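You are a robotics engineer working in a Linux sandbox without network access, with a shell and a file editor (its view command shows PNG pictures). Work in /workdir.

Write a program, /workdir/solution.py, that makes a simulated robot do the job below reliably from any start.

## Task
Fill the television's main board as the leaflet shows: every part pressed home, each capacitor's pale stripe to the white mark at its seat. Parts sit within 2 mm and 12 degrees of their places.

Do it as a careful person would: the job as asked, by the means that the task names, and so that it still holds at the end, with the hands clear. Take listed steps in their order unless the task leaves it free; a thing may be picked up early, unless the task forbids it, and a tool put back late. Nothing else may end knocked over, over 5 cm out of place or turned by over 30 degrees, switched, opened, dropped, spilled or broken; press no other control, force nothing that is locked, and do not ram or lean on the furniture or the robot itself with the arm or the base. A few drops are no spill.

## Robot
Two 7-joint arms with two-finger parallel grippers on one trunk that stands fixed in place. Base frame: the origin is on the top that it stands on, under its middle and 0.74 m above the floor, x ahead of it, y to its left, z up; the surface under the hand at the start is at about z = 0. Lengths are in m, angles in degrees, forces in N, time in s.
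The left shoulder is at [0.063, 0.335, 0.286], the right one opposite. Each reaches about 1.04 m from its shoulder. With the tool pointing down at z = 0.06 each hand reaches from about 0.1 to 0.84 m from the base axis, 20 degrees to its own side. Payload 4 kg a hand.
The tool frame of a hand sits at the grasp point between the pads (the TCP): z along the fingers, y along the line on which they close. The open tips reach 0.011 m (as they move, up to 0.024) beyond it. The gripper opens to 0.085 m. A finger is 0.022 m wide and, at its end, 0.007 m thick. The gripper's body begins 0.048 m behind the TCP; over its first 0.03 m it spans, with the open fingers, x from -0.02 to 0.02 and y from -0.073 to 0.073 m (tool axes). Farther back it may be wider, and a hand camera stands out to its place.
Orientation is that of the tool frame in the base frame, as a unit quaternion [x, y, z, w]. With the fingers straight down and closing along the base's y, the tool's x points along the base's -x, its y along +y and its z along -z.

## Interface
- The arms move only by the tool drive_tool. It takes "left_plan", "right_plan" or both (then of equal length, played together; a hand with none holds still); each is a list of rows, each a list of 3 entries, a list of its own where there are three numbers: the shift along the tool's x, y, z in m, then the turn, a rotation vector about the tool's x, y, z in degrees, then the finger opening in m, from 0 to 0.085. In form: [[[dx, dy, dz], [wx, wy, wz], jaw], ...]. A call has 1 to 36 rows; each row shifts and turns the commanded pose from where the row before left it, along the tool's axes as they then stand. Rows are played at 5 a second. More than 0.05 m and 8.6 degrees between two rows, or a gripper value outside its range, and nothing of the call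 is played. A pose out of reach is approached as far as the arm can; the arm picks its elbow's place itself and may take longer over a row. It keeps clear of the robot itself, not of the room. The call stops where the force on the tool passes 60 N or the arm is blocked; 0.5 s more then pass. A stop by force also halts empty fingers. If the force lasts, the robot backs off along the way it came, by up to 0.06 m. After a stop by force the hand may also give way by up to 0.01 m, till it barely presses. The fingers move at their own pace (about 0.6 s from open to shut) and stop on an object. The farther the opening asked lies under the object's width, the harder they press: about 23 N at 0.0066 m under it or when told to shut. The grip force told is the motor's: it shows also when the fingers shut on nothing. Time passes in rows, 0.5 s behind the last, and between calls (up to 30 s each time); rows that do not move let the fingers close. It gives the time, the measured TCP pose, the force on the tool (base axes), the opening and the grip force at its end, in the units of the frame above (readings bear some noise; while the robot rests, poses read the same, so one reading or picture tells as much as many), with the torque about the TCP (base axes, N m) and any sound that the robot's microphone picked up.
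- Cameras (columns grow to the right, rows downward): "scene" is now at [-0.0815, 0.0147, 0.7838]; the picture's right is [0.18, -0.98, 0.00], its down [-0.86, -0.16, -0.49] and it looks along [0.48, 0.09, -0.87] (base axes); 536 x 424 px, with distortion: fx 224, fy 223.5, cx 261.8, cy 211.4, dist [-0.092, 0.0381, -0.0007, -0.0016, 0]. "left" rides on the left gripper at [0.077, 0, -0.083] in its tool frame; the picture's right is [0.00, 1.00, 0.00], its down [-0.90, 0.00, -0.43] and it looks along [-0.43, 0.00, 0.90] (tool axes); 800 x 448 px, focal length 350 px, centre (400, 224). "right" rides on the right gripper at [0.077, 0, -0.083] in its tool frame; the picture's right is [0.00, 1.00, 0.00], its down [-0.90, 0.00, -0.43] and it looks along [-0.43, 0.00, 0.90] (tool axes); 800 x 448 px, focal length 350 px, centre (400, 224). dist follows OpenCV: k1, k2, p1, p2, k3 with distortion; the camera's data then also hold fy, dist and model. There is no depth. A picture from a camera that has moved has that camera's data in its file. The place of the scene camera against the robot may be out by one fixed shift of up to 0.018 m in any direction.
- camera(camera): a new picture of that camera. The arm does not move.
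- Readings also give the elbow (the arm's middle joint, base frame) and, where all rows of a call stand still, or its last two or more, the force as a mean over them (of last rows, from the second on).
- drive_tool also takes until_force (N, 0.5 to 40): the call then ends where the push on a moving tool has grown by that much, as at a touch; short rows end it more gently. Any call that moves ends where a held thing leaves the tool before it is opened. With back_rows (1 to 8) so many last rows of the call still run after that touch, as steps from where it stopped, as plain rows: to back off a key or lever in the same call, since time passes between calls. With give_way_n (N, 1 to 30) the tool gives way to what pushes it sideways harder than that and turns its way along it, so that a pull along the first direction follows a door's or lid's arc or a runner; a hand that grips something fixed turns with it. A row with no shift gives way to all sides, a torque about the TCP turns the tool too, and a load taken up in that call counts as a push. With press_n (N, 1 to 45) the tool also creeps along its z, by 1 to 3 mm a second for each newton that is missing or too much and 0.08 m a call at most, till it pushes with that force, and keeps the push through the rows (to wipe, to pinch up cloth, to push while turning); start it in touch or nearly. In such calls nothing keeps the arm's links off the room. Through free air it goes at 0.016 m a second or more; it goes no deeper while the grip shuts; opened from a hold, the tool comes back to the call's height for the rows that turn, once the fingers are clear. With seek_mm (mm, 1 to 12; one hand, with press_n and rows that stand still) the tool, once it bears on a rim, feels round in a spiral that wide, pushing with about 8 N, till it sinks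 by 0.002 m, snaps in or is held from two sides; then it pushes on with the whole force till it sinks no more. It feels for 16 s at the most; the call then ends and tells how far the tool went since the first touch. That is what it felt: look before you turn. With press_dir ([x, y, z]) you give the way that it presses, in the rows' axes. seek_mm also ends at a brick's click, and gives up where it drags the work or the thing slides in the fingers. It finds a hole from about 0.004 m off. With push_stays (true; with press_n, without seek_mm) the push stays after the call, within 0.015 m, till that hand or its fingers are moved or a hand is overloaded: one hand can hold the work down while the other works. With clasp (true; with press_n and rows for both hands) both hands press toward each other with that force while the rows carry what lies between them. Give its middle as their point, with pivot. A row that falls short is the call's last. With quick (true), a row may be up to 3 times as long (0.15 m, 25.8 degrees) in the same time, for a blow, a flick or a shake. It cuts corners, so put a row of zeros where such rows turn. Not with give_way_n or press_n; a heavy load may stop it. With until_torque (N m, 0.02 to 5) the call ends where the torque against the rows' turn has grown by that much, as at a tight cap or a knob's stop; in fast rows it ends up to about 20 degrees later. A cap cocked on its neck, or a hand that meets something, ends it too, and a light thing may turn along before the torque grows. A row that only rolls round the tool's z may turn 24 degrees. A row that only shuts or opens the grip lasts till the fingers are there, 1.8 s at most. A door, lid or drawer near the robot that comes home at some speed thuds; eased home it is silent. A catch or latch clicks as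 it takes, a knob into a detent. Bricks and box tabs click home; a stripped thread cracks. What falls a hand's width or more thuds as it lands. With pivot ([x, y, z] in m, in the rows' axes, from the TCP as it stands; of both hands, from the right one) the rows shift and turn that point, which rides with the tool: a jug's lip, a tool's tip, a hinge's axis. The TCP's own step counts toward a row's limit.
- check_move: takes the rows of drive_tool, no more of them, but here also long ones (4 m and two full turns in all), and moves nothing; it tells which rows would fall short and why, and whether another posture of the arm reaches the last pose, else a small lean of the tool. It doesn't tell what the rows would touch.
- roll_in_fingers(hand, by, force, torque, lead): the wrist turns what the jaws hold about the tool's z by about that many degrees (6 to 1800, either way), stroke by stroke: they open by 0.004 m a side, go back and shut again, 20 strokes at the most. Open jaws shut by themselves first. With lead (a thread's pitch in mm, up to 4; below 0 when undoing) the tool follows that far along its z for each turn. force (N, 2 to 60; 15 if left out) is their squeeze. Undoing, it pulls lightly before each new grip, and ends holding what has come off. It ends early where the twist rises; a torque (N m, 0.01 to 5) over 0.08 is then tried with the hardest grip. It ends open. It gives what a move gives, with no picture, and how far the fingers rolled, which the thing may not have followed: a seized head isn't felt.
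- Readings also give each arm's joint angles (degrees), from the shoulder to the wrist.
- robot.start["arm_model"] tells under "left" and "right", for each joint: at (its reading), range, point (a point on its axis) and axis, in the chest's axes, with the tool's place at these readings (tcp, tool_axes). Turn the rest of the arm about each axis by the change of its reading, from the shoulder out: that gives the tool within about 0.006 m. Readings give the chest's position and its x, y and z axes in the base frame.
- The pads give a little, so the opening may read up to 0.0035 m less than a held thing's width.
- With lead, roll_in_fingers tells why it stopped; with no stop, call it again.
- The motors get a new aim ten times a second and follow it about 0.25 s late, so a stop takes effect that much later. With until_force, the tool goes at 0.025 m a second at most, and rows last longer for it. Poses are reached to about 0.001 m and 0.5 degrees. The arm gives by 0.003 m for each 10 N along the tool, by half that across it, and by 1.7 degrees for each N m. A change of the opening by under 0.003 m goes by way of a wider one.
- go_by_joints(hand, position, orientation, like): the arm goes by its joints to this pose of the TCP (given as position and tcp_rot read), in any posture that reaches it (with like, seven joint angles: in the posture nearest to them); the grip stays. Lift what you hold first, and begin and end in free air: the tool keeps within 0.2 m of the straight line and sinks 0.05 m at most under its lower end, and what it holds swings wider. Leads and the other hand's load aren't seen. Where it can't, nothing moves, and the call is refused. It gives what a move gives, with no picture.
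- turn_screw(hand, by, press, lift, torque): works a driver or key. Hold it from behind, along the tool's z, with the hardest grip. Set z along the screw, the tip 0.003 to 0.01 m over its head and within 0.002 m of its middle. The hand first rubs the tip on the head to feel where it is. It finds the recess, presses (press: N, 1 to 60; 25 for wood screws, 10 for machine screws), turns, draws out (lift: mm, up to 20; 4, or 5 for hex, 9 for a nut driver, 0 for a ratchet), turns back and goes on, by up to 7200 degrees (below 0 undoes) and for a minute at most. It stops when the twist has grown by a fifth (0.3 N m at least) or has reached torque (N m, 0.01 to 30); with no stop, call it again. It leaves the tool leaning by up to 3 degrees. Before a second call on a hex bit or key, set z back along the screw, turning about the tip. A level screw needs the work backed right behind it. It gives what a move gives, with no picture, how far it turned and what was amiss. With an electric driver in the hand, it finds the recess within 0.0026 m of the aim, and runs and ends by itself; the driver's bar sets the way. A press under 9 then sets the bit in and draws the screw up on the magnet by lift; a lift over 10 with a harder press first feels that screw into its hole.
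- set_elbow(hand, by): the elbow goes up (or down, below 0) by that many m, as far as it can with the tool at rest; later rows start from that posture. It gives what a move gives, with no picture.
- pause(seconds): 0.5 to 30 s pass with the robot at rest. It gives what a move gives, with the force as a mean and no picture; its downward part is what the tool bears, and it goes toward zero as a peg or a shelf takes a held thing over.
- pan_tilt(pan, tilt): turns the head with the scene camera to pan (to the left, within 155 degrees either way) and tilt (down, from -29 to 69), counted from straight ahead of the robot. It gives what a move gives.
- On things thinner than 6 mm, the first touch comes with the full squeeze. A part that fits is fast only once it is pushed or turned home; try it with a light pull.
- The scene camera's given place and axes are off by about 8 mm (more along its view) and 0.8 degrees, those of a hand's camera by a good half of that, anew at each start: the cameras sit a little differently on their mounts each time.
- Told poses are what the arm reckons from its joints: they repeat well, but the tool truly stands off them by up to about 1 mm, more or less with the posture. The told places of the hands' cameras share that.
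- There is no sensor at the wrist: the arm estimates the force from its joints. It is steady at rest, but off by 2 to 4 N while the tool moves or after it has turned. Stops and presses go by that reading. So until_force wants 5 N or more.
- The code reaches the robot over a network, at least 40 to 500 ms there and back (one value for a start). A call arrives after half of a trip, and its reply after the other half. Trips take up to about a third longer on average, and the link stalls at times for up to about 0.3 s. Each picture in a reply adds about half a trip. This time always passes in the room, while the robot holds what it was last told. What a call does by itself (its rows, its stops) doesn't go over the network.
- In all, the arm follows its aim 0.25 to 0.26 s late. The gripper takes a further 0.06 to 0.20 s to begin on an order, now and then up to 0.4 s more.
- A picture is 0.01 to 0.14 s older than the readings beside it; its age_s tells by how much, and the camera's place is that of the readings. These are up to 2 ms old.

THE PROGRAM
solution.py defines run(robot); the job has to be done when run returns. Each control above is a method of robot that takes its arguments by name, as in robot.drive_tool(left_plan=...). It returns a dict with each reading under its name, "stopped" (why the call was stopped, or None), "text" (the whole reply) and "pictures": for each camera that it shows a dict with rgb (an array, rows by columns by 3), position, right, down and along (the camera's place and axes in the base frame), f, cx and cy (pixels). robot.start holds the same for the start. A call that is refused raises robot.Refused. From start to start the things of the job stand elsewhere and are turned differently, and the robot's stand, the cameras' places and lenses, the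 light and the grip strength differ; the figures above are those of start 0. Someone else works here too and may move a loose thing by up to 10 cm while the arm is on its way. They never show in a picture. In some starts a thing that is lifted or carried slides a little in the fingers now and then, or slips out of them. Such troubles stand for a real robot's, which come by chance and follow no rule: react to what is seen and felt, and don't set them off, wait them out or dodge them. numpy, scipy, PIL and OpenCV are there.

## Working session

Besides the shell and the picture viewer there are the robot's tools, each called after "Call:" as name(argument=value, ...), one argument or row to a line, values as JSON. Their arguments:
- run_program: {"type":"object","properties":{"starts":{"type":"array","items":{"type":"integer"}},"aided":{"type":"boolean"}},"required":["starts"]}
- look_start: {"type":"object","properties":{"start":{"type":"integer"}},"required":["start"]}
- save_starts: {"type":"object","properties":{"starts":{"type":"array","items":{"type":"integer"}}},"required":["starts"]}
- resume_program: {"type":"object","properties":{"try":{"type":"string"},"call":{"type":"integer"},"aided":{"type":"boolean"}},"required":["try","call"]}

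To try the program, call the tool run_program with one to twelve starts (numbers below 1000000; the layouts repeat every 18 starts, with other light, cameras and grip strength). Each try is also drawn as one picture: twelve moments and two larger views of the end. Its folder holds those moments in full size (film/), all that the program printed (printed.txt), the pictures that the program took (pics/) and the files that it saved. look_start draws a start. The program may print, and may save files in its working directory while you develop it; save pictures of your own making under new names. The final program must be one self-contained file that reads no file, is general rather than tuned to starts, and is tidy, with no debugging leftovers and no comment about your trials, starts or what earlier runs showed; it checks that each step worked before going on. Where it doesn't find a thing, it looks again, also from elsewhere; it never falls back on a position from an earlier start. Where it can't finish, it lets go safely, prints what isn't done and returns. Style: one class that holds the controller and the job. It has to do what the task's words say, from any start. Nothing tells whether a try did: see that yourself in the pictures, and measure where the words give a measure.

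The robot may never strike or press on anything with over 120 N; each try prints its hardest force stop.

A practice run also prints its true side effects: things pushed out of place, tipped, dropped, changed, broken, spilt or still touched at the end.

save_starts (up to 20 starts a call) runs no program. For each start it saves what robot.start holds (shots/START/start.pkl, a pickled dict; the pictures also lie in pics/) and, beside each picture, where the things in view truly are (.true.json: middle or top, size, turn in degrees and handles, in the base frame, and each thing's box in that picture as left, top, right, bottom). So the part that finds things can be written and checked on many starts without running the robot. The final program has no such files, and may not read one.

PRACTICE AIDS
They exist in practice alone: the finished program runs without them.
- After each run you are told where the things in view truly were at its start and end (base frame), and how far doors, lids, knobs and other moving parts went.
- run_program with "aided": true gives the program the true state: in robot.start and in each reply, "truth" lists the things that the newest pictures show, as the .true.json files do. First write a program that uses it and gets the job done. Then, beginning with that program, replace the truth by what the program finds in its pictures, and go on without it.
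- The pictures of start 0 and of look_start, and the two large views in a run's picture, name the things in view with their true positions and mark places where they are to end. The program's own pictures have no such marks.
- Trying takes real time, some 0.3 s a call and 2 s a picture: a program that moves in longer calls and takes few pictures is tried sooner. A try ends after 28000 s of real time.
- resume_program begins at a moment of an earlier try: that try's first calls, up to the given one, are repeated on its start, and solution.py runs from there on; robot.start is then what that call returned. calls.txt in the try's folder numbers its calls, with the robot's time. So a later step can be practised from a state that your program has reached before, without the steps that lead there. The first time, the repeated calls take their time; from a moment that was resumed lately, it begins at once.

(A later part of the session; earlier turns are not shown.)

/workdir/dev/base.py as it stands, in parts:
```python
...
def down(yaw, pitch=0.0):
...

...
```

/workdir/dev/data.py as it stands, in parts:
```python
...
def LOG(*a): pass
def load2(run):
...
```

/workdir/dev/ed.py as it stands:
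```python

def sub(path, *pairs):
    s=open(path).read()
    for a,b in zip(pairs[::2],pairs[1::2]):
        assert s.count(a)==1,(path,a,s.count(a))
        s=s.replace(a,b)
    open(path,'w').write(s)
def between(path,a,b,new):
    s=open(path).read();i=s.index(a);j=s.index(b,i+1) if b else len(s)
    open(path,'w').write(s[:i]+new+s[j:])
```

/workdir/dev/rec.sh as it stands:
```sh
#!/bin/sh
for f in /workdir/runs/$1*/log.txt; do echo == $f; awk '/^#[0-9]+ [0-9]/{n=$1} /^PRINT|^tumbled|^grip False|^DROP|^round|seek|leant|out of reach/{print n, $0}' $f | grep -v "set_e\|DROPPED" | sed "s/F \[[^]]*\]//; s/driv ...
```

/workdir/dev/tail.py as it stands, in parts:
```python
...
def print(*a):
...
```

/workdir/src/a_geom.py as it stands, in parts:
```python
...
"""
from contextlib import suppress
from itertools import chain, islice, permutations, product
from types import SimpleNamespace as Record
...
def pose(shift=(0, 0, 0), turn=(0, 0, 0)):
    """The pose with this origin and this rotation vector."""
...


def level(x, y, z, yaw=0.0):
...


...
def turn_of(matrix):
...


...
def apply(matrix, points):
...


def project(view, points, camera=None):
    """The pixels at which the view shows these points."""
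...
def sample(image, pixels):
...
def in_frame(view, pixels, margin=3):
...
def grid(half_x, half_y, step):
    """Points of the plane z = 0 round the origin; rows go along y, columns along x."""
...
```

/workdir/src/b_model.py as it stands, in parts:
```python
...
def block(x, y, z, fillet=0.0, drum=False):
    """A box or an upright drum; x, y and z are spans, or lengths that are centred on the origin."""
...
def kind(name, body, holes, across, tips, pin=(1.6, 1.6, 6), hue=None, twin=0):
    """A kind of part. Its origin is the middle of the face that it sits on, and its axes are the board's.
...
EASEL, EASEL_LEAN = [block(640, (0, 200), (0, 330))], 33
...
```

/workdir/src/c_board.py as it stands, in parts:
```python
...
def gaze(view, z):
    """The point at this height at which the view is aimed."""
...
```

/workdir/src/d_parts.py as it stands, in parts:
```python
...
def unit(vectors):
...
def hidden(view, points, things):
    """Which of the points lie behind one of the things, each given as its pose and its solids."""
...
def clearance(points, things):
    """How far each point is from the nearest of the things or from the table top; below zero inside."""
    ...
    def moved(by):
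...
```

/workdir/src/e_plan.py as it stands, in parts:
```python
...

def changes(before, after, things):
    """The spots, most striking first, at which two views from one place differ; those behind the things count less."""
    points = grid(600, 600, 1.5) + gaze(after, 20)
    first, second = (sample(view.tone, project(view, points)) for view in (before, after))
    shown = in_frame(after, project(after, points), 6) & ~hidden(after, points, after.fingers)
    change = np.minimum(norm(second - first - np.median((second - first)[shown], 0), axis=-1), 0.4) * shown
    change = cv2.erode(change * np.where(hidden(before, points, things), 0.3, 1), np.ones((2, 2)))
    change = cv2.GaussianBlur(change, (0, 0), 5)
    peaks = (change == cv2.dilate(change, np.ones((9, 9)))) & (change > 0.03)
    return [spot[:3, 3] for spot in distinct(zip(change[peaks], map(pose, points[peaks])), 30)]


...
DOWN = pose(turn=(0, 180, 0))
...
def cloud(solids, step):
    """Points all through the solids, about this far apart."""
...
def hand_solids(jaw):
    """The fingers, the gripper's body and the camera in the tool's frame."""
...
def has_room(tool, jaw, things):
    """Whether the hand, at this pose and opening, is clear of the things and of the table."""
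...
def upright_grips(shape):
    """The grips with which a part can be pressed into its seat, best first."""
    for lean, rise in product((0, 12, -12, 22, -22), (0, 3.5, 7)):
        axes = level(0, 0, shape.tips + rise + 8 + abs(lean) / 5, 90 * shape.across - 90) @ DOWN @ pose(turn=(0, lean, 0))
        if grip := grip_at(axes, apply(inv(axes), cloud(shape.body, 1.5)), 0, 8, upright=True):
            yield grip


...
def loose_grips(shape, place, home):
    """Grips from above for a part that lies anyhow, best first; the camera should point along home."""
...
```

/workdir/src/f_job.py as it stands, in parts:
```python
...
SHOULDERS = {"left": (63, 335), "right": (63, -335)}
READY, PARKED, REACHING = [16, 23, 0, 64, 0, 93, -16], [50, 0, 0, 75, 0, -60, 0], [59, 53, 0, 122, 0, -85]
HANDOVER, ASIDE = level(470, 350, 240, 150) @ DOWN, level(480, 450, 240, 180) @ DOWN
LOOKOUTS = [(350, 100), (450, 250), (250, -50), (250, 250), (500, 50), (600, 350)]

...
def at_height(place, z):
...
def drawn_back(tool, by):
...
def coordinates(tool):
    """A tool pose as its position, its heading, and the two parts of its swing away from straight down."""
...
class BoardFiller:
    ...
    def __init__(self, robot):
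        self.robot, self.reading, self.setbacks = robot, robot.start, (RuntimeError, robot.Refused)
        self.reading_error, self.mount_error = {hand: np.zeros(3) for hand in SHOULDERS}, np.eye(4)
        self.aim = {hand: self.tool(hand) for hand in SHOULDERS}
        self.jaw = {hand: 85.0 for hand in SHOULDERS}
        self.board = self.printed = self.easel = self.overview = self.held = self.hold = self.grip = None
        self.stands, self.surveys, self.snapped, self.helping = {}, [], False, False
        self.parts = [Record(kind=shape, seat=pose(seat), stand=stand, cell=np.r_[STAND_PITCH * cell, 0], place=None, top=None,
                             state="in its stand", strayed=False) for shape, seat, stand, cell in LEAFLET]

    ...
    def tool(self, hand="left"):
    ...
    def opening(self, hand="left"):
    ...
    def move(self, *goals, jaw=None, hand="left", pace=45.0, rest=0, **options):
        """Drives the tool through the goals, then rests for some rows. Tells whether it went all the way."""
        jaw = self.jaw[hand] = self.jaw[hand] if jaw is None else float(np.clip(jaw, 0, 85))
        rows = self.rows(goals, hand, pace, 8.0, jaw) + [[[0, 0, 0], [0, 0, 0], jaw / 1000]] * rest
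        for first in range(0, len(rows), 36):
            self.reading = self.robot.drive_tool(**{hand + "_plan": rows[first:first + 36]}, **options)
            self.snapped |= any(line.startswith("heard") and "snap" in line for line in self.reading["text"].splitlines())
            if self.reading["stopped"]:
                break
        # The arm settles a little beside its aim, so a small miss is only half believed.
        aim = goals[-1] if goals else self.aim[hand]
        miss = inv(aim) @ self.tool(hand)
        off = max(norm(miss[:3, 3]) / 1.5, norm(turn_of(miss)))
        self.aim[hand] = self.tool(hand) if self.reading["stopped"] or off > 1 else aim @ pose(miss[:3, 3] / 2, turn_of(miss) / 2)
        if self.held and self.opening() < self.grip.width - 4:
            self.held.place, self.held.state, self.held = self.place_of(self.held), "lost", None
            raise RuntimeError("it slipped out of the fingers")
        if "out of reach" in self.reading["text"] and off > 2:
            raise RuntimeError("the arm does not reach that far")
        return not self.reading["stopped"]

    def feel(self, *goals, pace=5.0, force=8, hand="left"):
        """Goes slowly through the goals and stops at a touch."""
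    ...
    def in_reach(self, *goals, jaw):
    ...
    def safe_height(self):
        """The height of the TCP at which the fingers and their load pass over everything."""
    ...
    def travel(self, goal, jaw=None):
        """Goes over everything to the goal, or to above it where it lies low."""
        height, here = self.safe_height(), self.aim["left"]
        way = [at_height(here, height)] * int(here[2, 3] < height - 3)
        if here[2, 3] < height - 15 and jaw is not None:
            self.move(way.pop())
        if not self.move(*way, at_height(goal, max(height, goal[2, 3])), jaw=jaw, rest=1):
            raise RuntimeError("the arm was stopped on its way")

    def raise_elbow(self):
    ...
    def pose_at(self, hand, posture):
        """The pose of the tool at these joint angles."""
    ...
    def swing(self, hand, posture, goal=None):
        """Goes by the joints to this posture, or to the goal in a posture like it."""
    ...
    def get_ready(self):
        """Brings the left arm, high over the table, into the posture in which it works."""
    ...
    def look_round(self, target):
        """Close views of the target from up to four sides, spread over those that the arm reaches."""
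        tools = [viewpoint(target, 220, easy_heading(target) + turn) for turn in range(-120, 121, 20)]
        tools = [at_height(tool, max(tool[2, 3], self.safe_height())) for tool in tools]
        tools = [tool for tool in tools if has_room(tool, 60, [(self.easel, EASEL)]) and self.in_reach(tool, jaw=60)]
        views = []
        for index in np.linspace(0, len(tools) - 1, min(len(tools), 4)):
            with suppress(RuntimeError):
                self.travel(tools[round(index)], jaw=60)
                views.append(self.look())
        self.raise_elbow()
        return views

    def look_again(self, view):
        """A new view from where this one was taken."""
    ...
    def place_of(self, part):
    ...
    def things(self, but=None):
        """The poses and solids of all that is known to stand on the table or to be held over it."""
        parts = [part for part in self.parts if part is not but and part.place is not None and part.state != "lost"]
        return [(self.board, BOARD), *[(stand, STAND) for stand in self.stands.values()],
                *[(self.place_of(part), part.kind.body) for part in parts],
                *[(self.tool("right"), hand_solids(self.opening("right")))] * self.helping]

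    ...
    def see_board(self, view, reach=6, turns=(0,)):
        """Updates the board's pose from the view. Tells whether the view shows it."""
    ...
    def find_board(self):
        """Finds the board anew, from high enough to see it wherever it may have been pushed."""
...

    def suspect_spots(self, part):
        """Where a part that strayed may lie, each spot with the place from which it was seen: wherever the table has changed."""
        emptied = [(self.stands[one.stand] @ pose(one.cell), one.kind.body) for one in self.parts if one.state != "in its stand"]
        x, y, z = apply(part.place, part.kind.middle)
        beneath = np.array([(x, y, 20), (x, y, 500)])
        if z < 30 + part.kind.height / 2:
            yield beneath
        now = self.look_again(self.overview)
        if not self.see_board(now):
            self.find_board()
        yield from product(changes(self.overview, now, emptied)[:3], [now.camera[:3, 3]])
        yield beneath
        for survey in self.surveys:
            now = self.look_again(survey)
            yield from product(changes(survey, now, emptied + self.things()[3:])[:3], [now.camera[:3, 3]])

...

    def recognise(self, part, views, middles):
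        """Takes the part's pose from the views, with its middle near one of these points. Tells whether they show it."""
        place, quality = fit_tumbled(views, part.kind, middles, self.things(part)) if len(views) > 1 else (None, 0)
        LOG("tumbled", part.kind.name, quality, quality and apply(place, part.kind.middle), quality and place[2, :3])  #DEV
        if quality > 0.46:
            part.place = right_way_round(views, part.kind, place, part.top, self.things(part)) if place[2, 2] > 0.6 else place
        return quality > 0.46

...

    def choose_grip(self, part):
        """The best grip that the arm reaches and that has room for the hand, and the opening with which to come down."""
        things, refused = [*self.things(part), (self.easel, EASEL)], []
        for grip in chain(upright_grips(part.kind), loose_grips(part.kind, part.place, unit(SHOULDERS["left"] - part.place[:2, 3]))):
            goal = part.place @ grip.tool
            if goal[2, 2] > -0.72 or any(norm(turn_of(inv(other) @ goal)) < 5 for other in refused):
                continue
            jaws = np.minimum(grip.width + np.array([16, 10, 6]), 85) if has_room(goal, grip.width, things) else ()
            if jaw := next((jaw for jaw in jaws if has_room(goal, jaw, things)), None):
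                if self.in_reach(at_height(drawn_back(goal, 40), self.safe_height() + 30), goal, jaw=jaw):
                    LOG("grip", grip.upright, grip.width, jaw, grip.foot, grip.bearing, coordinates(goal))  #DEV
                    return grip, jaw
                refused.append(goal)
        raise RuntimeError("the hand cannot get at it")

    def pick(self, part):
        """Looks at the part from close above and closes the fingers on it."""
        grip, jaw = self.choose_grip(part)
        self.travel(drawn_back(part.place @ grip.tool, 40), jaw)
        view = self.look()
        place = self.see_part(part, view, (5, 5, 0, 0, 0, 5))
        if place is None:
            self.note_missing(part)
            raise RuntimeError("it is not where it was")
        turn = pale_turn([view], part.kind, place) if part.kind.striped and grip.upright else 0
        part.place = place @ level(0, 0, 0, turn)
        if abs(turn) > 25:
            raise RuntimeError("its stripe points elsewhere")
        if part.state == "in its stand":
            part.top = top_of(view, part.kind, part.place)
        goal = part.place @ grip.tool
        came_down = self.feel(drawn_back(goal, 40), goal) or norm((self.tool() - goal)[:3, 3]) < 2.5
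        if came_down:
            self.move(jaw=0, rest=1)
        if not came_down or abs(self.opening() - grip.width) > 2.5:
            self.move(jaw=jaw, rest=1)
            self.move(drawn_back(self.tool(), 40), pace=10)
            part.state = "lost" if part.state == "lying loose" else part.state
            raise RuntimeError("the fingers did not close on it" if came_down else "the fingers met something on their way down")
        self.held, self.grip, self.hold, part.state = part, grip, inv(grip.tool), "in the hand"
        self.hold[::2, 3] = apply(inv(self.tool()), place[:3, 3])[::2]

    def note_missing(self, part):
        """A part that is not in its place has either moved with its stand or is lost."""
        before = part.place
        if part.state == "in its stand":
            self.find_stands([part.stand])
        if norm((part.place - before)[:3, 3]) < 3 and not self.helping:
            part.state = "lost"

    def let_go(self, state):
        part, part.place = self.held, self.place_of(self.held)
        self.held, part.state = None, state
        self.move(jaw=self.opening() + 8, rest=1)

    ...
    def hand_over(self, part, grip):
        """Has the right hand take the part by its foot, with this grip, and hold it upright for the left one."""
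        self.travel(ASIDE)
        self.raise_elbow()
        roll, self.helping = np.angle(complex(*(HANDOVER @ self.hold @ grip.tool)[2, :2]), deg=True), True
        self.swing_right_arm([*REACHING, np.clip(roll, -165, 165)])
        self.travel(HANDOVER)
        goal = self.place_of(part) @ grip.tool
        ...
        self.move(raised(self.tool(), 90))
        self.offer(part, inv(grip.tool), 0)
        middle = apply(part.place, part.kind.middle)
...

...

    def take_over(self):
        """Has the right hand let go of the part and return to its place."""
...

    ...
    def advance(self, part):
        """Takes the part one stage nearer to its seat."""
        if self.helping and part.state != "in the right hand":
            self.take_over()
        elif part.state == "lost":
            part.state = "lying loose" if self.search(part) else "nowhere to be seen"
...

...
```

```bash
cd /workdir; dev/rec.sh 017 110
```

```text
== /workdir/runs/017_start1/log.txt
#30 DROP 0
#54 tumbled fuse carrier 0.58 [227.09 113.43 24.58] [ 1. -0.02 -0.06]
#54 grip False 27.20 43.20 7.34 4 [228.41 125.2 46.43 -94.31 0.09 1.14]
#93 tumbled fuse carrier 0.56 [477.17 365.46 255.18] [-0.04 0.01 1. ]
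#93 round [0.72 0.19 0.69 0.14 0.56 0.2 0.56 0.2 ] 0
#155 DROP 3
#179 tumbled coil can 0.63 [344.58 151.35 26.83] [-0. -1. -0.02]
#179 grip False 13.70 29.70 -0.42 96 [344.51 151.29 45.47 -51.78 0.17 -0.21]
#210 tumbled coil can 0.58 [562.58 341.7 19.96] [ 0. -1. -0.01]
#210 grip False 13.70 23.70 11.68 42 [550.58 341.67 38.63 0.1 0.02 0. ]
#248 tumbled coil can 0.61 [477.44 365.09 255.01] [-0. 0.02 1. ]
#248 round [0.8 0.79 0.79 0.8 0.61 0.61 0.61 0.61] 0
#309 DROP 6
#335 tumbled short capacitor 0.62 [257.27 -34.66 23.75] [-0.05 1. 0.01]
#335 grip False 21.80 37.80 14.77 54 [265.25 -41.94 40.7 -42.36 -0. -0. ]
#372 tumbled short capacitor 0.65 [478.15 364.79 255.91] [0. 0. 1.]
#381 PRINT short capacitor: it slipped out of the fingers
#387 tumbled short capacitor 0 0 0
#421 tumbled short capacitor 0.24 [274.06 -11.03 55.57] [0.95 0.32 0.05]
#440 tumbled short capacitor 0.40 [-314.3 -119.07 11.28] [-0.74 0.64 -0.2 ]
#454 tumbled short capacitor 0 0 0
#455 #455 738.20 : 19} [-118.7 -71.7 205.1] w 0.00 17.00  left hand out of reach, approached as far as the arm
#455 PRINT short capacitor: the arm does not reach that far
#456 #456 739.10 : 15} [-119. -71.5 204.8] w 0.00 16.80  left hand out of reach, approached as far as the arm 
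#456 PRINT short capacitor: the arm does not reach that far
#457 #457 740.10 : 15} [-119. -71.5 204.7] w 0.00 17.00  left hand out of reach, approached as far as the arm 
#457 PRINT short capacitor: the arm does not reach that far
#458 #458 741.10 : 15} [-119. -71.5 204.7] w 0.00 17.00  left hand out of reach, approached as far as the arm 
#458 PRINT short capacitor: the arm does not reach that far
#459 #459 742.00 : 15} [-119. -71.5 204.7] w 0.00 17.00  left hand out of reach, approached as far as the arm 
#459 PRINT short capacitor: the arm does not reach that far
#460 #460 743.00 : 15} [-119. -71.5 204.7] w 0.00 17.30  left hand out of reach, approached as far as the arm 
#460 PRINT short capacitor: the arm does not reach that far
#461 #461 744.00 : 15} [-119. -71.5 204.7] w 0.00 17.70  left hand out of reach, approached as far as the arm 
#461 PRINT Stopped: the arm does not reach that far
#461 PRINT Not done: short capacitor (lost), short capacitor (in its stand), yellow signal card (in its stand)
== /workdir/runs/017_start12/log.txt
#45 DROP 1
#69 tumbled fuse carrier 0.63 [137.3 -95.85 17.58] [ 1. 0. -0.01]
#69 grip False 27.20 37.20 7.52 12 [ 129.61 -102.74 37.1 -138.22 0.04 0.03]
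#107 tumbled fuse carrier 0.59 [476.92 364.19 254.7 ] [-0.05 0.02 1. ]
#107 round [0.72 0.18 0.73 0.19 0.58 0.2 0.58 0.2 ] 180
#168 DROP 4
#194 tumbled relay 0.68 [391.08 154.28 27.34] [-0.01 -1. -0.02]
#194 grip False 21.10 37.10 -1.05 108 [391. 154.16 44.58 -34.94 0.37 -0.26]
#226 tumbled relay 0.66 [573.16 323.57 20.42] [ 0.01 -1. 0.01]
#226 grip False 21.10 27.10 11.30 54 [561.48 323.7 37.86 -1.08 0.31 -0.01]
#263 tumbled relay 0.75 [477.31 365.15 256.46] [ 0.01 -0.01 1. ]
#263 round [0.82 0.56 0.9 0.51 0.75 0.54 0.75 0.54] 195
#324 DROP 7
#350 tumbled short capacitor 0.68 [122.69 2.06 23.1 ] [0.11 0.99 0.02]
#350 grip False 21.78 37.78 14.42 54 [115.12 9.43 39.82 -44.23 0. -0. ]
#389 tumbled short capacitor 0.69 [477.59 364.95 257.92] [0. 0.01 1. ]
#449 PRINT red signal card: it slipped out of the fingers
#473 tumbled red signal card 0.70 [551.36 190.65 14.07] [-0.92 0. -0.4 ]
#473 grip False 48.00 64.00 -10.83 41 [560.68 197.59 36.73 36.6 8.91 -12.07]
#503 tumbled red signal card 0.67 [576.35 317.77 17.58] [0.99 0. 0.1 ]
#503 grip False 47.60 63.60 21.20 73 [587.08 317.55 34.95 -1.49 -0.19 0. ]
#541 tumbled red signal card 0.72 [476.71 366.73 262.32] [0.05 0.01 1. ]
#541 round [0.84 0.18 0.91 0.21 0.72 0.22 0.72 0.22] 195
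#602 DROP 13
#626 tumbled tall capacitor 0.67 [333.08 -8.12 31.7 ] [0.12 0.99 0.01]
#626 grip False 24.57 40.57 15.33 77 [337.69 -12.56 44.54 -43.92 -0. 0. ]
#666 tumbled tall capacitor 0.67 [477.19 364.71 260.22] [-0. -0.01 1. ]
#727 DROP 16
#752 tumbled line transformer 0.56 [366.52 -12.02 57.88] [0.01 0.01 1. ]
#752 round [0.64 0.28 0.3 0.26 0.56 0.28 0.34 0.27] 0
#769 PRINT All parts are pressed home.
== /workdir/runs/017_start16/log.txt
#46 DROP 1
#49 tumbled fuse carrier 0 0 0
#49 tumbled fuse carrier 0 0 0
#94 #94 122.70 : 17} [ 43.6 -177. 135.4] w 60.50 0.00  left hand out of reach, approached as far as the arm ca
#95 #95 123.70 : 18} [ 43.6 -176.9 135.1] w 60.50 0.10  left hand out of reach, approached as far as the arm c
#96 tumbled fuse carrier 0.63 [ 42.77 -182.57 17.26] [-0.99 0.02 -0.1 ]
#96 grip False 27.20 37.20 -5.73 41 [ 42.53 -182.28 38.97 39.35 -0.75 -0.62]
#129 tumbled fuse carrier 0.52 [ 96.78 -48.39 18.26] [-1. -0.02 0. ]
#129 grip False 27.20 43.20 7.96 12 [ 98.16 -58.63 37.81 -84.17 -0.1 0.94]
#169 tumbled fuse carrier 0.56 [479.24 365.17 255.65] [-0.05 0.02 1. ]
#169 round [0.71 0.18 0.7 0.19 0.56 0.21 0.56 0.21] 0
#231 DROP 4
#257 tumbled relay 0.67 [ 70.64 -66.68 30.6 ] [-0. -0.01 1. ]
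#257 round [0.83 0.41 0.71 0.46 0.66 0.44 0.66 0.44] 0
#257 grip False 21.10 37.10 12.81 32 [ 74.79 -70.82 58.71 -44.03 10.55 10.66]
#303 tumbled relay 0.74 [478.34 364.09 254.43] [-0.01 0.04 1. ]
#303 round [0.8 0.47 0.88 0.52 0.74 0.51 0.74 0.51] 180
#363 DROP 7
#389 tumbled short capacitor 0.64 [110.95 16.21 11.05] [-0.06 -1. 0.03]
#389 grip False 30.00 36.00 -7.00 33 [ 108.11 5.93 37.65 -110.34 14.72 -3.44]
#419 tumbled short capacitor 0.65 [488.21 270.25 24.26] [ 0.25 -0.97 0.02]
#419 grip False 21.77 37.77 14.35 81 [489.76 280.71 38.44 -98.43 -0. 0. ]
#457 tumbled short capacitor 0.66 [478.42 364.58 255.93] [0.01 0.01 1. ]
#519 DROP 10
#545 tumbled red signal card 0.67 [359.21 74.76 60.03] [-0.02 0. 1. ]
#545 round [0.84 0.19 0.79 0.24 0.66 0.23 0.67 0.23] 15
#600 DROP 13
#624 tumbled tall capacitor 0.66 [182.38 -95.51 25.38] [-0.05 -1. -0.01]
#624 grip False 24.60 40.60 14.02 77 [178.73 -91.79 38.18 -45.55 0. -0. ]
#662 tumbled tall capacitor 0.65 [478.23 363.84 260.29] [ 0. -0. 1.]
#725 DROP 16
#749 tumbled line transformer 0.57 [ 234.67 -105.91 41.05] [0.49 0.12 0.86]
#749 round [0.56 0.32 0.37 0.22 0.56 0.27 0.39 0.26] 345
#766 PRINT All parts are pressed home.
== /workdir/runs/017_start20/log.txt
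#47 DROP 1
#73 tumbled fuse carrier 0.60 [154.47 42.42 26.11] [ 0.99 -0. 0.15]
#73 grip False 27.20 43.20 7.17 12 [ 147.39 34.94 44.45 -133.38 -0.02 -0.03]
#111 tumbled fuse carrier 0.61 [476.95 366.46 253.17] [-0.08 0.02 1. ]
#111 round [0.74 0.19 0.74 0.19 0.61 0.19 0.61 0.19] 165
#124 #124 216.20 : 14} [200.5 103.8 157.2] w 10.80 35.70  left hand out of reach, approached as far as the arm
#124 PRINT fuse carrier: the arm does not reach that far
#125 #125 217.90 : 3} [188.8 87.8 150.6] w 10.80 36.30  left hand out of reach, approached as far as the arm c
#125 PRINT fuse carrier: the arm does not reach that far
#126 #126 219.60 : 2} [176.6 73.2 142.9] w 10.80 36.00  left hand out of reach, approached as far as the arm c
#126 PRINT fuse carrier: the arm does not reach that far
#127 #127 220.60 : 2} [169.8 65. 138.7] w 10.80 35.50  left hand out of reach, approached as far as the arm ca
#127 PRINT fuse carrier: the arm does not reach that far
#128 #128 221.40 : 2} [167.7 62.1 137.4] w 10.80 35.30  left hand out of reach, approached as far as the arm c
#128 PRINT fuse carrier: the arm does not reach that far
#129 #129 222.30 : 2} [166.8 62.4 136.2] w 10.80 35.50  left hand out of reach, approached as far as the arm c
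#129 PRINT fuse carrier: the arm does not reach that far
#130 #130 223.10 : 2} [165.3 60.5 135. ] w 10.80 35.50  left hand out of reach, approached as far as the arm c
#130 PRINT fuse carrier: the arm does not reach that far
#179 DROP 4
#206 tumbled relay 0.66 [282.25 165.11 37.89] [ 0.04 -0. 1. ]
#206 round [0.72 0.46 0.81 0.45 0.66 0.45 0.66 0.45] 195
#263 DROP 7
#288 tumbled short capacitor 0.18 [277.12 657.67 53.37] [0.68 0.71 0.19]
#288 tumbled short capacitor 0 0 0
#288 tumbled short capacitor 0 0 0
#288 tumbled short capacitor 0 0 0
#350 tumbled short capacitor 0 0 0
#371 tumbled short capacitor 0 0 0
#394 tumbled short capacitor 0 0 0
#418 tumbled short capacitor 0 0 0
#439 tumbled short capacitor 0.30 [ 91.51 -46.17 30.23] [-0.01 0.4 -0.92]
#481 DROP 10
#505 tumbled red signal card 0.72 [401.2 105.02 49.23] [0.09 0.01 1. ]
#505 round [0.86 0.4 0.91 0.39 0.73 0.42 0.73 0.42] 180
#505 grip False 11.90 27.90 21.51 24 [420.45 81.55 73.27 -46.18 5.49 -5.72]
#545 tumbled red signal card 0.72 [475.17 363.63 264.2 ] [-0. -0. 1.]
#545 round [0.86 0.19 0.91 0.19 0.72 0.21 0.72 0.21] 165
#545 PRINT red signal card: it found no way there; nothing moved
#605 DROP 13
#631 tumbled tall capacitor 0.70 [231.52 -7.39 31.77] [0.54 0.84 0.03]
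#631 grip False 24.60 40.60 15.04 198 [235.93 -12.07 44.07 -46.71 0. -0. ]
#669 tumbled tall capacitor 0.67 [476.55 365.19 259.49] [ 0. -0.02 1. ]
#730 DROP 16
#754 tumbled line transformer 0.65 [ 151.47 -167.26 51.38] [0.02 0.01 1. ]
#754 round [0.76 0.32 0.37 0.25 0.65 0.29 0.4 0.26] 0
#771 PRINT Not done: fuse carrier (lost), short capacitor (nowhere to be seen)
```

```bash
cd /workdir && f(){ grep -E "^#($2) " runs/017_start$1/log.txt | sed "s/F \[[^]]*\]//; s/drive {'left_plan'//; s/left hand out of reach, approached as far as the arm can//; s/ \+/ /g" | cut -c1-250; echo; }; f 20 "11[3-9]|12[0-5]|289|295|303|320"; f 20 "54[3-9]"; f 1 "37[5-9]|38[01]|455"; f 16 "50|56|63|70|9[2-4]"; grep -h -A12 "DROP 1$" runs/017_start16/log.txt | grep spot;  grep -h "^spot" runs/017_start16/log.txt | head -3; grep -h "^spot" runs/017_start20/log.txt | sed -n 3,11p
```

```text
#114 187.80 : 35} [492. 380.3 315.8] w 26.80 0.00 q [-28 32 -25 67 -1 98 124]
#115 picture 24
#116 190.70 : 10, 'until_force': 8} [482. 370.2 278.5] w 26.80 0.00 q [-28 32 -25 75 -1 91 124]
#117 191.80 : 1} [482.2 370.1 278.7] w 11.20 36.00 q [-28 32 -25 75 -1 90 124]
#118 192.80 drive {'right_plan': 1} [469.8 349.9 239.8] w 24.80 0.00 q [ 39 61 -30 97 5 -62 -155]
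#119 194.30 drive {'right_plan': 3} [410. 245.9 240.7] w 24.80 0.10 q [ 35 56 -31 121 5 -81 -154]
#120 199.10 : 21} [480.9 450.1 334.8] w 11.20 35.50 q [-15 17 1 80 0 82 16]
#121 202.70 go_by {'hand': 'right'} [476.8 263. 497.9] w 24.80 0.00 q [ 39 38 -22 105 4 -73 -102]
#122 206.20 go_by {'hand': 'right'} [442. 180.3 812.4] w 24.80 0.10 q [ 45 18 -9 90 1 -67 -51]
#123 209.60 go_by {'hand': 'right'} [ 305.2 -35.3 1087.2] w 24.80 0.00 q [ 46 0 -3 74 0 -59 0]
#124 216.20 : 14} [200.5 103.8 157.2] w 10.80 35.70 q [-24 -3 -82 144 1 17 -18] : row 12 (row 12: joint 4 at its end (1 is at the shoulder); short by 0.021 m and 2.0 degrees)
#125 217.90 : 3} [188.8 87.8 150.6] w 10.80 36.30 q [-36 -11 -91 144 -28 17 12] : row 1 (row 1: joint 4 at its end (1 is at the shoulder); short by 0.01 m and 1.0 degrees)
#289 picture 57
#295 check left hand would fall short: row 2, 3, 4, 5, 6 (row 2: joint 4 at its end (1 is at the shoulder); short by 0.091 m and 2.0 degrees; another posture of the arm reaches the last pose)
#303 check left hand would fall short: row 2, 3, 4, 5 (row 2: joint 4 at its end (1 is at the shoulder); short by 0.055 m and 5.0 degrees; another posture of the arm reaches the last pose)
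#320 check left hand would fall short: row 3, 4, 5, 6, 7, 8 (row 3: joint 4 at its end (1 is at the shoulder); short by 0.058 m and 20.0 degrees; another posture of the arm reaches the last pose)

#543 799.80 : 11} [468.1 377.6 378.1] w 60.40 0.10 q [ 24 14 42 79 -10 89 -106]
#544 picture 99
#545 801.00 set_e {'hand': 'left', 'by': 0.2} [468.2 377.6 378. ] w 60.40 0.00 q [ 24 14 42 79 -10 89 -106] : row 1
#547 813.70 : 5} [475.6 362.4 333.8] w 27.60 0.00 q [ 29 17 46 85 -12 82 -133]
#548 picture 100
#549 816.60 : 10, 'until_force': 8} [475.2 362.6 294.2] w 27.60 0.00 q [ 30 19 48 91 -14 75 -131]

#375 652.80 : 32} [478. 365.5 316.3] w 37.60 0.10 q [-16 16 -15 86 4 78 118]
#376 picture 71
#377 655.90 : 9, 'until_force': 8} [478.8 365.8 276.3] w 37.60 0.10 q [-16 18 -15 91 4 71 118]
#378 657.20 : 1} [478.9 365.7 276.5] w 22.00 20.50 q [-16 18 -15 91 4 71 118]
#379 658.50 drive {'right_plan': 1} [470.4 349.6 239.8] w 36.50 0.00 q [ 39 61 -30 97 5 -62 -155]
#380 660.00 drive {'right_plan': 3} [409.4 246.3 240.2] w 36.50 0.00 q [ 35 57 -31 121 6 -81 -154]
#381 663.40 : 18} [479.5 422.1 331.8] w 0.00 17.10 q [-13 16 0 82 0 81 51] heard: thud, thud, thud, thud stopped in row 14 (left hand): the held thing left the tool
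#455 738.20 : 19} [-118.7 -71.7 205.1] w 0.00 17.00 q [ 70 52 -85 95 52 83 -55] : row 5 (row 5: the arm would meet the robot's body; short by 0.018 m and 2.0 degrees)

#50 picture 14
#56 check left hand would fall short: row 5 (row 5: the arm would meet the robot's body; short by 0.079 m and 10.0 degrees; another posture of the arm reaches the last pose)
#63 check left hand would fall short: row 4 (row 4: the arm would meet the robot's body; short by 0.086 m and 4.0 degrees; another posture of the arm reaches the last pose)
#70 check left hand would fall short: row 3, 4 (row 3: the arm would meet the robot's body; short by 0.184 m and 25.0 degrees; another posture of the arm reaches the last pose)
#92 119.90 : 9} [ 30.7 -177.4 135.6] w 60.50 0.10 q [ 66 45 -47 87 36 63 29]
#93 picture 16
#94 122.70 : 17} [ 43.6 -177. 135.4] w 60.50 0.00 q [ 70 41 -35 87 26 59 -11] : row 8 (row 8: the arm would meet the other arm; short by 0.002 m and 8.0 degrees)

spot [-347.81 -229.8    20.  ]
spot [-347.81 -229.8    20.  ]
spot [-347.81   82.2    20.  ]
spot [  46.69 -169.8    20.  ]
spot [270.1  724.03  20.  ]
spot [-320.9  -178.97   20.  ]
spot [-334.4    58.03   20.  ]
spot [  22.42 -133.34   20.  ]
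spot [ 99.36 -44.21  20.  ]
spot [268.86 141.79  20.  ]
spot [501.36 351.79  20.  ]
spot [491.55 369.26  20.  ]
spot [ 74.55 -71.74  20.  ]
```

```bash
cd /workdir && python3 - <<'E'
exec(open('/workdir/dev/ed.py').read())
J='/workdir/src/f_job.py'
between('/workdir/src/e_plan.py','def changes','    change = np.minimum','''def changes(before, after, things, possible):
    """The possible spots, most striking first, at which two views from one place differ; those behind the things count less."""
    points = grid(600, 600, 1.5) + gaze(after, 20)
    first, second = (sample(view.tone, project(view, points)) for view in (before, after))
    shown = possible(points) & in_frame(after, project(after, points), 6) & ~hidden(after, points, after.fingers)
''')
sub('/workdir/src/e_plan.py','(0, 3.5, 7)','(0, 2, 3.5, 5, 6.5, 9)')
sub(J,'level(470, 350, 240, 150) @ DOWN, level(480, 450, 240, 180) @ DOWN','level(470, 350, 185, 150) @ DOWN, level(520, 420, 205, 180) @ DOWN',
'''                *[(self.tool("right"), hand_solids(self.opening("right")))] * self.helping]''',
'''                *[(self.tool("right"), hand_solids(self.opening("right"))) for part in self.parts if part.state in HANDED]]''',
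'LOOKOUTS =','HANDED = "in the right hand", "offered by the right hand"\nLOOKOUTS =',
'''            with suppress(RuntimeError):
                self.travel(tools[round(index)], jaw=60)
''','''            if self.in_reach(tools[round(index)], jaw=60):
                self.travel(tools[round(index)], jaw=60)
''',
'''        if not self.move(*way, at_height(goal, max(height, goal[2, 3])), jaw=jaw, rest=1):
            raise RuntimeError("the arm was stopped on its way")
''','''        goal = at_height(goal, max(height, goal[2, 3]))
        if not self.move(*way, goal, jaw=jaw, rest=1):
            raise RuntimeError("the arm was stopped on its way")
        if norm((self.tool() - goal)[:3, 3]) > 15 or norm(turn_of(inv(goal) @ self.tool())) > 4:
            self.get_ready()
            raise RuntimeError("the arm does not reach that far")
''',
'''        if "out of reach" in self.reading["text"] and off > 2:
            raise RuntimeError("the arm does not reach that far")
''','',
'''        came_down = self.feel(drawn_back(goal, 40), goal) or norm((self.tool() - goal)[:3, 3]) < 2.5
''','''        self.feel(drawn_back(goal, 40), goal)
        came_down = norm((self.tool() - goal)[:3, 3]) < 3
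''',
'''        if norm((part.place - before)[:3, 3]) < 3 and not self.helping:
            part.state = "lost"
''','''        if norm((part.place - before)[:3, 3]) < 3:
            part.state = "in the right hand" if part.state in HANDED else "lost"
''',
'''            part.state = "lost" if part.state == "lying loose" else part.state
''','''            part.state = {"lying loose": "lost", HANDED[1]: HANDED[0]}.get(part.state, part.state)
''',
'''        if self.helping and part.state != "in the right hand":
            self.take_over()
''','''        if self.helping and part.state not in HANDED:
            self.take_over()
        elif part.state == "in the right hand":
            self.offer(part)
''',
'''            self.held.place, self.held.state, self.held = self.place_of(self.held), "lost", None
''','''            self.unload("lost")
''',
'''        part, part.place = self.held, self.place_of(self.held)
        self.held, part.state = None, state
        self.move(jaw=self.opening() + 8, rest=1)''','''        self.unload(state)
        self.move(jaw=self.opening() + 8, rest=1)''',
'''    def let_go(self''','''    def unload(self, state):
        part = self.held
        part.taken_from, part.place, part.state, self.held = part.place, self.place_of(part), state, None

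    def let_go(self''',
'state="in its stand", strayed=False)','state="in its stand", taken_from=None, strayed=False)')
between(J,'        self.offer(part, inv(grip.tool), 0)','    def take_over','''        self.swing("right", [*REACHING, np.copysign(165, roll)], level(*HANDOVER[:3, 3], REACHING[0]) @ pose(turn=(0, 90, 0)))
        part.place = self.tool("right") @ inv(grip.tool)

    def offer(self, part):
        """Looks at how the part stands in the right hand."""
        middle = apply(part.place, part.kind.middle)
        self.recognise(part, self.look_round(middle), middle + cloud([block(20, 20, 20)], 2))
        part.state = "offered by the right hand" if self.opening("right") > 0.8 else "lost"

''')
between(J,'    def suspect_spots','    def recognise','''    def within_reach(self, points):
        """Which points are on the table round the work and clear of the robot's own feet."""
        x, y, _ = np.moveaxis(apply(inv(self.board), points), -1, 0)
        left, right, trunk = (norm(points[..., :2] - foot, axis=-1) for foot in (*SHOULDERS.values(), (0, 0)))
        return (abs(x) < 560) & (y > -330) & (points[..., 0] > -60) & (left > 200) & (right > 100) & (trunk > 55)

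    def suspect_spots(self, part):
        """Where a part that strayed may lie, each spot with the eye that saw it: where it was, and where the table has changed."""
        emptied = [(self.stands[one.stand] @ pose(one.cell), one.kind.body) for one in self.parts if one.state != "in its stand"]
        middles = [apply(place, part.kind.middle) for place in (part.place, part.taken_from) if place is not None]
        known = [np.array([(x, y, 20), (x, y, 500)]) for x, y, _ in middles]
        if middles[0][2] < 30 + part.kind.height / 2:
            yield known[0]
        for before in (self.overview, *self.surveys):
            now = self.look_again(before)
            if before is self.overview and not self.see_board(now):
                self.find_board()
            expected = emptied + ([] if before is self.overview else self.things()[1 + len(self.stands):])
            spots = [(spot, now.camera[:3, 3]) for spot in changes(before, now, expected, self.within_reach)[:3]]
            yield from spots[:1] + known + spots[1:]

    def search(self, part):
        """Finds a part that fell or was moved. Tells whether it did."""
        tried, part.strayed = [], True
        spread = grid(*[10 + part.kind.height / 4] * 2, 2).reshape(-1, 3)
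        for spot, eye in self.suspect_spots(part):
            if any(norm(spot - other) < 12 for other in tried):
                continue
            tried.append(spot)
            LOG("spot", spot)  #DEV
            middles = [eye + (spot - eye) * (z - eye[2]) / (spot - eye)[2] + spread for z in range(4, 72, 3)]
            if self.recognise(part, self.look_round(spot), np.concatenate(middles)):
                return True
            self.travel(self.pose_at("left", READY))
        return False

''')
between(J,'    def choose_grip','    def pick','''    def choose_grip(self, part):
        """The best grip that the arm reaches and that has room for the hand, and the opening with which to come down."""
        things, height, refused = [*self.things(part), (self.easel, EASEL)], self.safe_height() + 30, []
        for grip in chain(upright_grips(part.kind), loose_grips(part.kind, part.place, unit(SHOULDERS["left"] - part.place[:2, 3]))):
            goal, seat = part.place @ grip.tool, self.board @ part.seat @ grip.tool
            if goal[2, 2] > -0.72 or any(norm(turn_of(inv(other) @ goal)) < 5 for other in refused):
                continue
            if not has_room(goal, grip.width, things) or grip.upright and not has_room(seat, grip.width + 4, things):
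                continue
            if jaw := next((jaw for jaw in np.minimum(grip.width + np.array([16, 10, 6]), 85) if has_room(goal, jaw, things)), None):
                onward = [at_height(goal, height), at_height(seat, height), seat] * grip.upright
                if self.in_reach(at_height(drawn_back(goal, 40), height), goal, *onward, jaw=jaw):
                    LOG("grip", grip.upright, grip.width, jaw, grip.foot, grip.bearing, coordinates(goal))  #DEV
                    return grip, jaw
                refused.append(goal)
        raise RuntimeError("the hand cannot get at it")

''')
sub('/workdir/src/a_geom.py','from contextlib import suppress\n','')
E
cat > tmp/t57.py <<'E'
exec(open('/workdir/dev/data.py').read())
V=load2('017_start12');j=V[8].job
for p in j.parts:
    th=[*j.things(p),(j.easel,EASEL)]
    r=[]
    for g in islice(upright_grips(p.kind),3):
        s=j.board@p.seat@g.tool
        r.append([min(clearance(apply(s,cloud([so],6)),th).min() for so in hand_solids(g.width+e)) for e in (0,4,8)])
    print(p.kind.name,np.array(r).ravel());p.state='seated'
E
python3 tmp/t57.py
```

```text
fuse carrier [3.2  3.25 3.36 5.2  5.25 5.36 6.7  6.75 6.86]
fuse carrier [3.2  3.25 3.36 5.2  5.25 5.36 6.7  6.75 6.86]
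coil can [5.2  5.29 5.46 7.2  7.29 7.46 8.7  8.79 8.96]
coil can [5.2  5.29 5.46 7.2  7.29 5.8  8.7  7.8  5.8 ]
relay [5.2  5.33 5.53 7.2  7.33 7.53 8.7  8.83 9.03]
delay line [ 7.2   7.21  7.29  9.2   9.21  9.29 10.7  10.71 10.79]
short capacitor [ 8.    8.24  8.54 10.   10.24 10.54 11.5  11.74 12.04]
short capacitor [ 8.    8.24  8.54 10.   10.24 10.54 11.5  11.74 12.04]
yellow signal card [27.34 27.58 28.03 29.34 29.56 29.99 30.83 31.05 31.47]
blue signal card [9.6 7.6 5.6 9.6 7.6 5.6 9.6 7.6 5.6]
red signal card [9.6 7.6 5.6 9.6 7.6 5.6 9.6 7.6 5.6]
green signal card [9.6 7.6 5.6 9.6 7.6 5.6 9.6 7.6 5.6]
tall capacitor [16.78 14.81 12.85 16.78 14.81 12.85 16.78 14.83 12.9 ]
tall capacitor [18.   18.29 18.16 20.   20.29 18.92 21.5  21.21 19.6 ]
heat sink [8.52 6.55 4.55 8.55 6.55 4.55 8.55 6.55 4.55]
tuner can [4.   4.13 4.33 6.   6.13 6.33 7.5  7.63 7.83]
line transformer [22.4 20.4 18.4 22.4 20.4 18.4 22.4 20.4 18.4]
```

```bash
cd /workdir && ls && wc -l src/*.py dev/*.py && cat build.sh
```

```text
build.sh
dev
pics
runs
shots
solution.py
src
start0
tmp
   72 src/a_geom.py
   68 src/b_model.py
  146 src/c_board.py
  229 src/d_parts.py
  156 src/e_plan.py
  600 src/f_job.py
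   63 dev/ba.py
   45 dev/base.py
   74 dev/data.py
   10 dev/ed.py
   97 dev/exp1.py
   23 dev/exp_drop.py
    8 dev/exp_room.py
   20 dev/geo.py
    9 dev/mont.py
   14 dev/shotmont.py
   20 dev/stats.py
   40 dev/tail.py
 1694 total
#!/bin/sh
cd /workdir
if [ "$1" = final ]; then cat src/*.py | grep -v '#DEV$' > solution.py; else cat src/*.py dev/tail.py $2 > solution.py; fi
python3 -c "import ast;ast.parse(open('solution.py').read())" && wc -l solution.py
```

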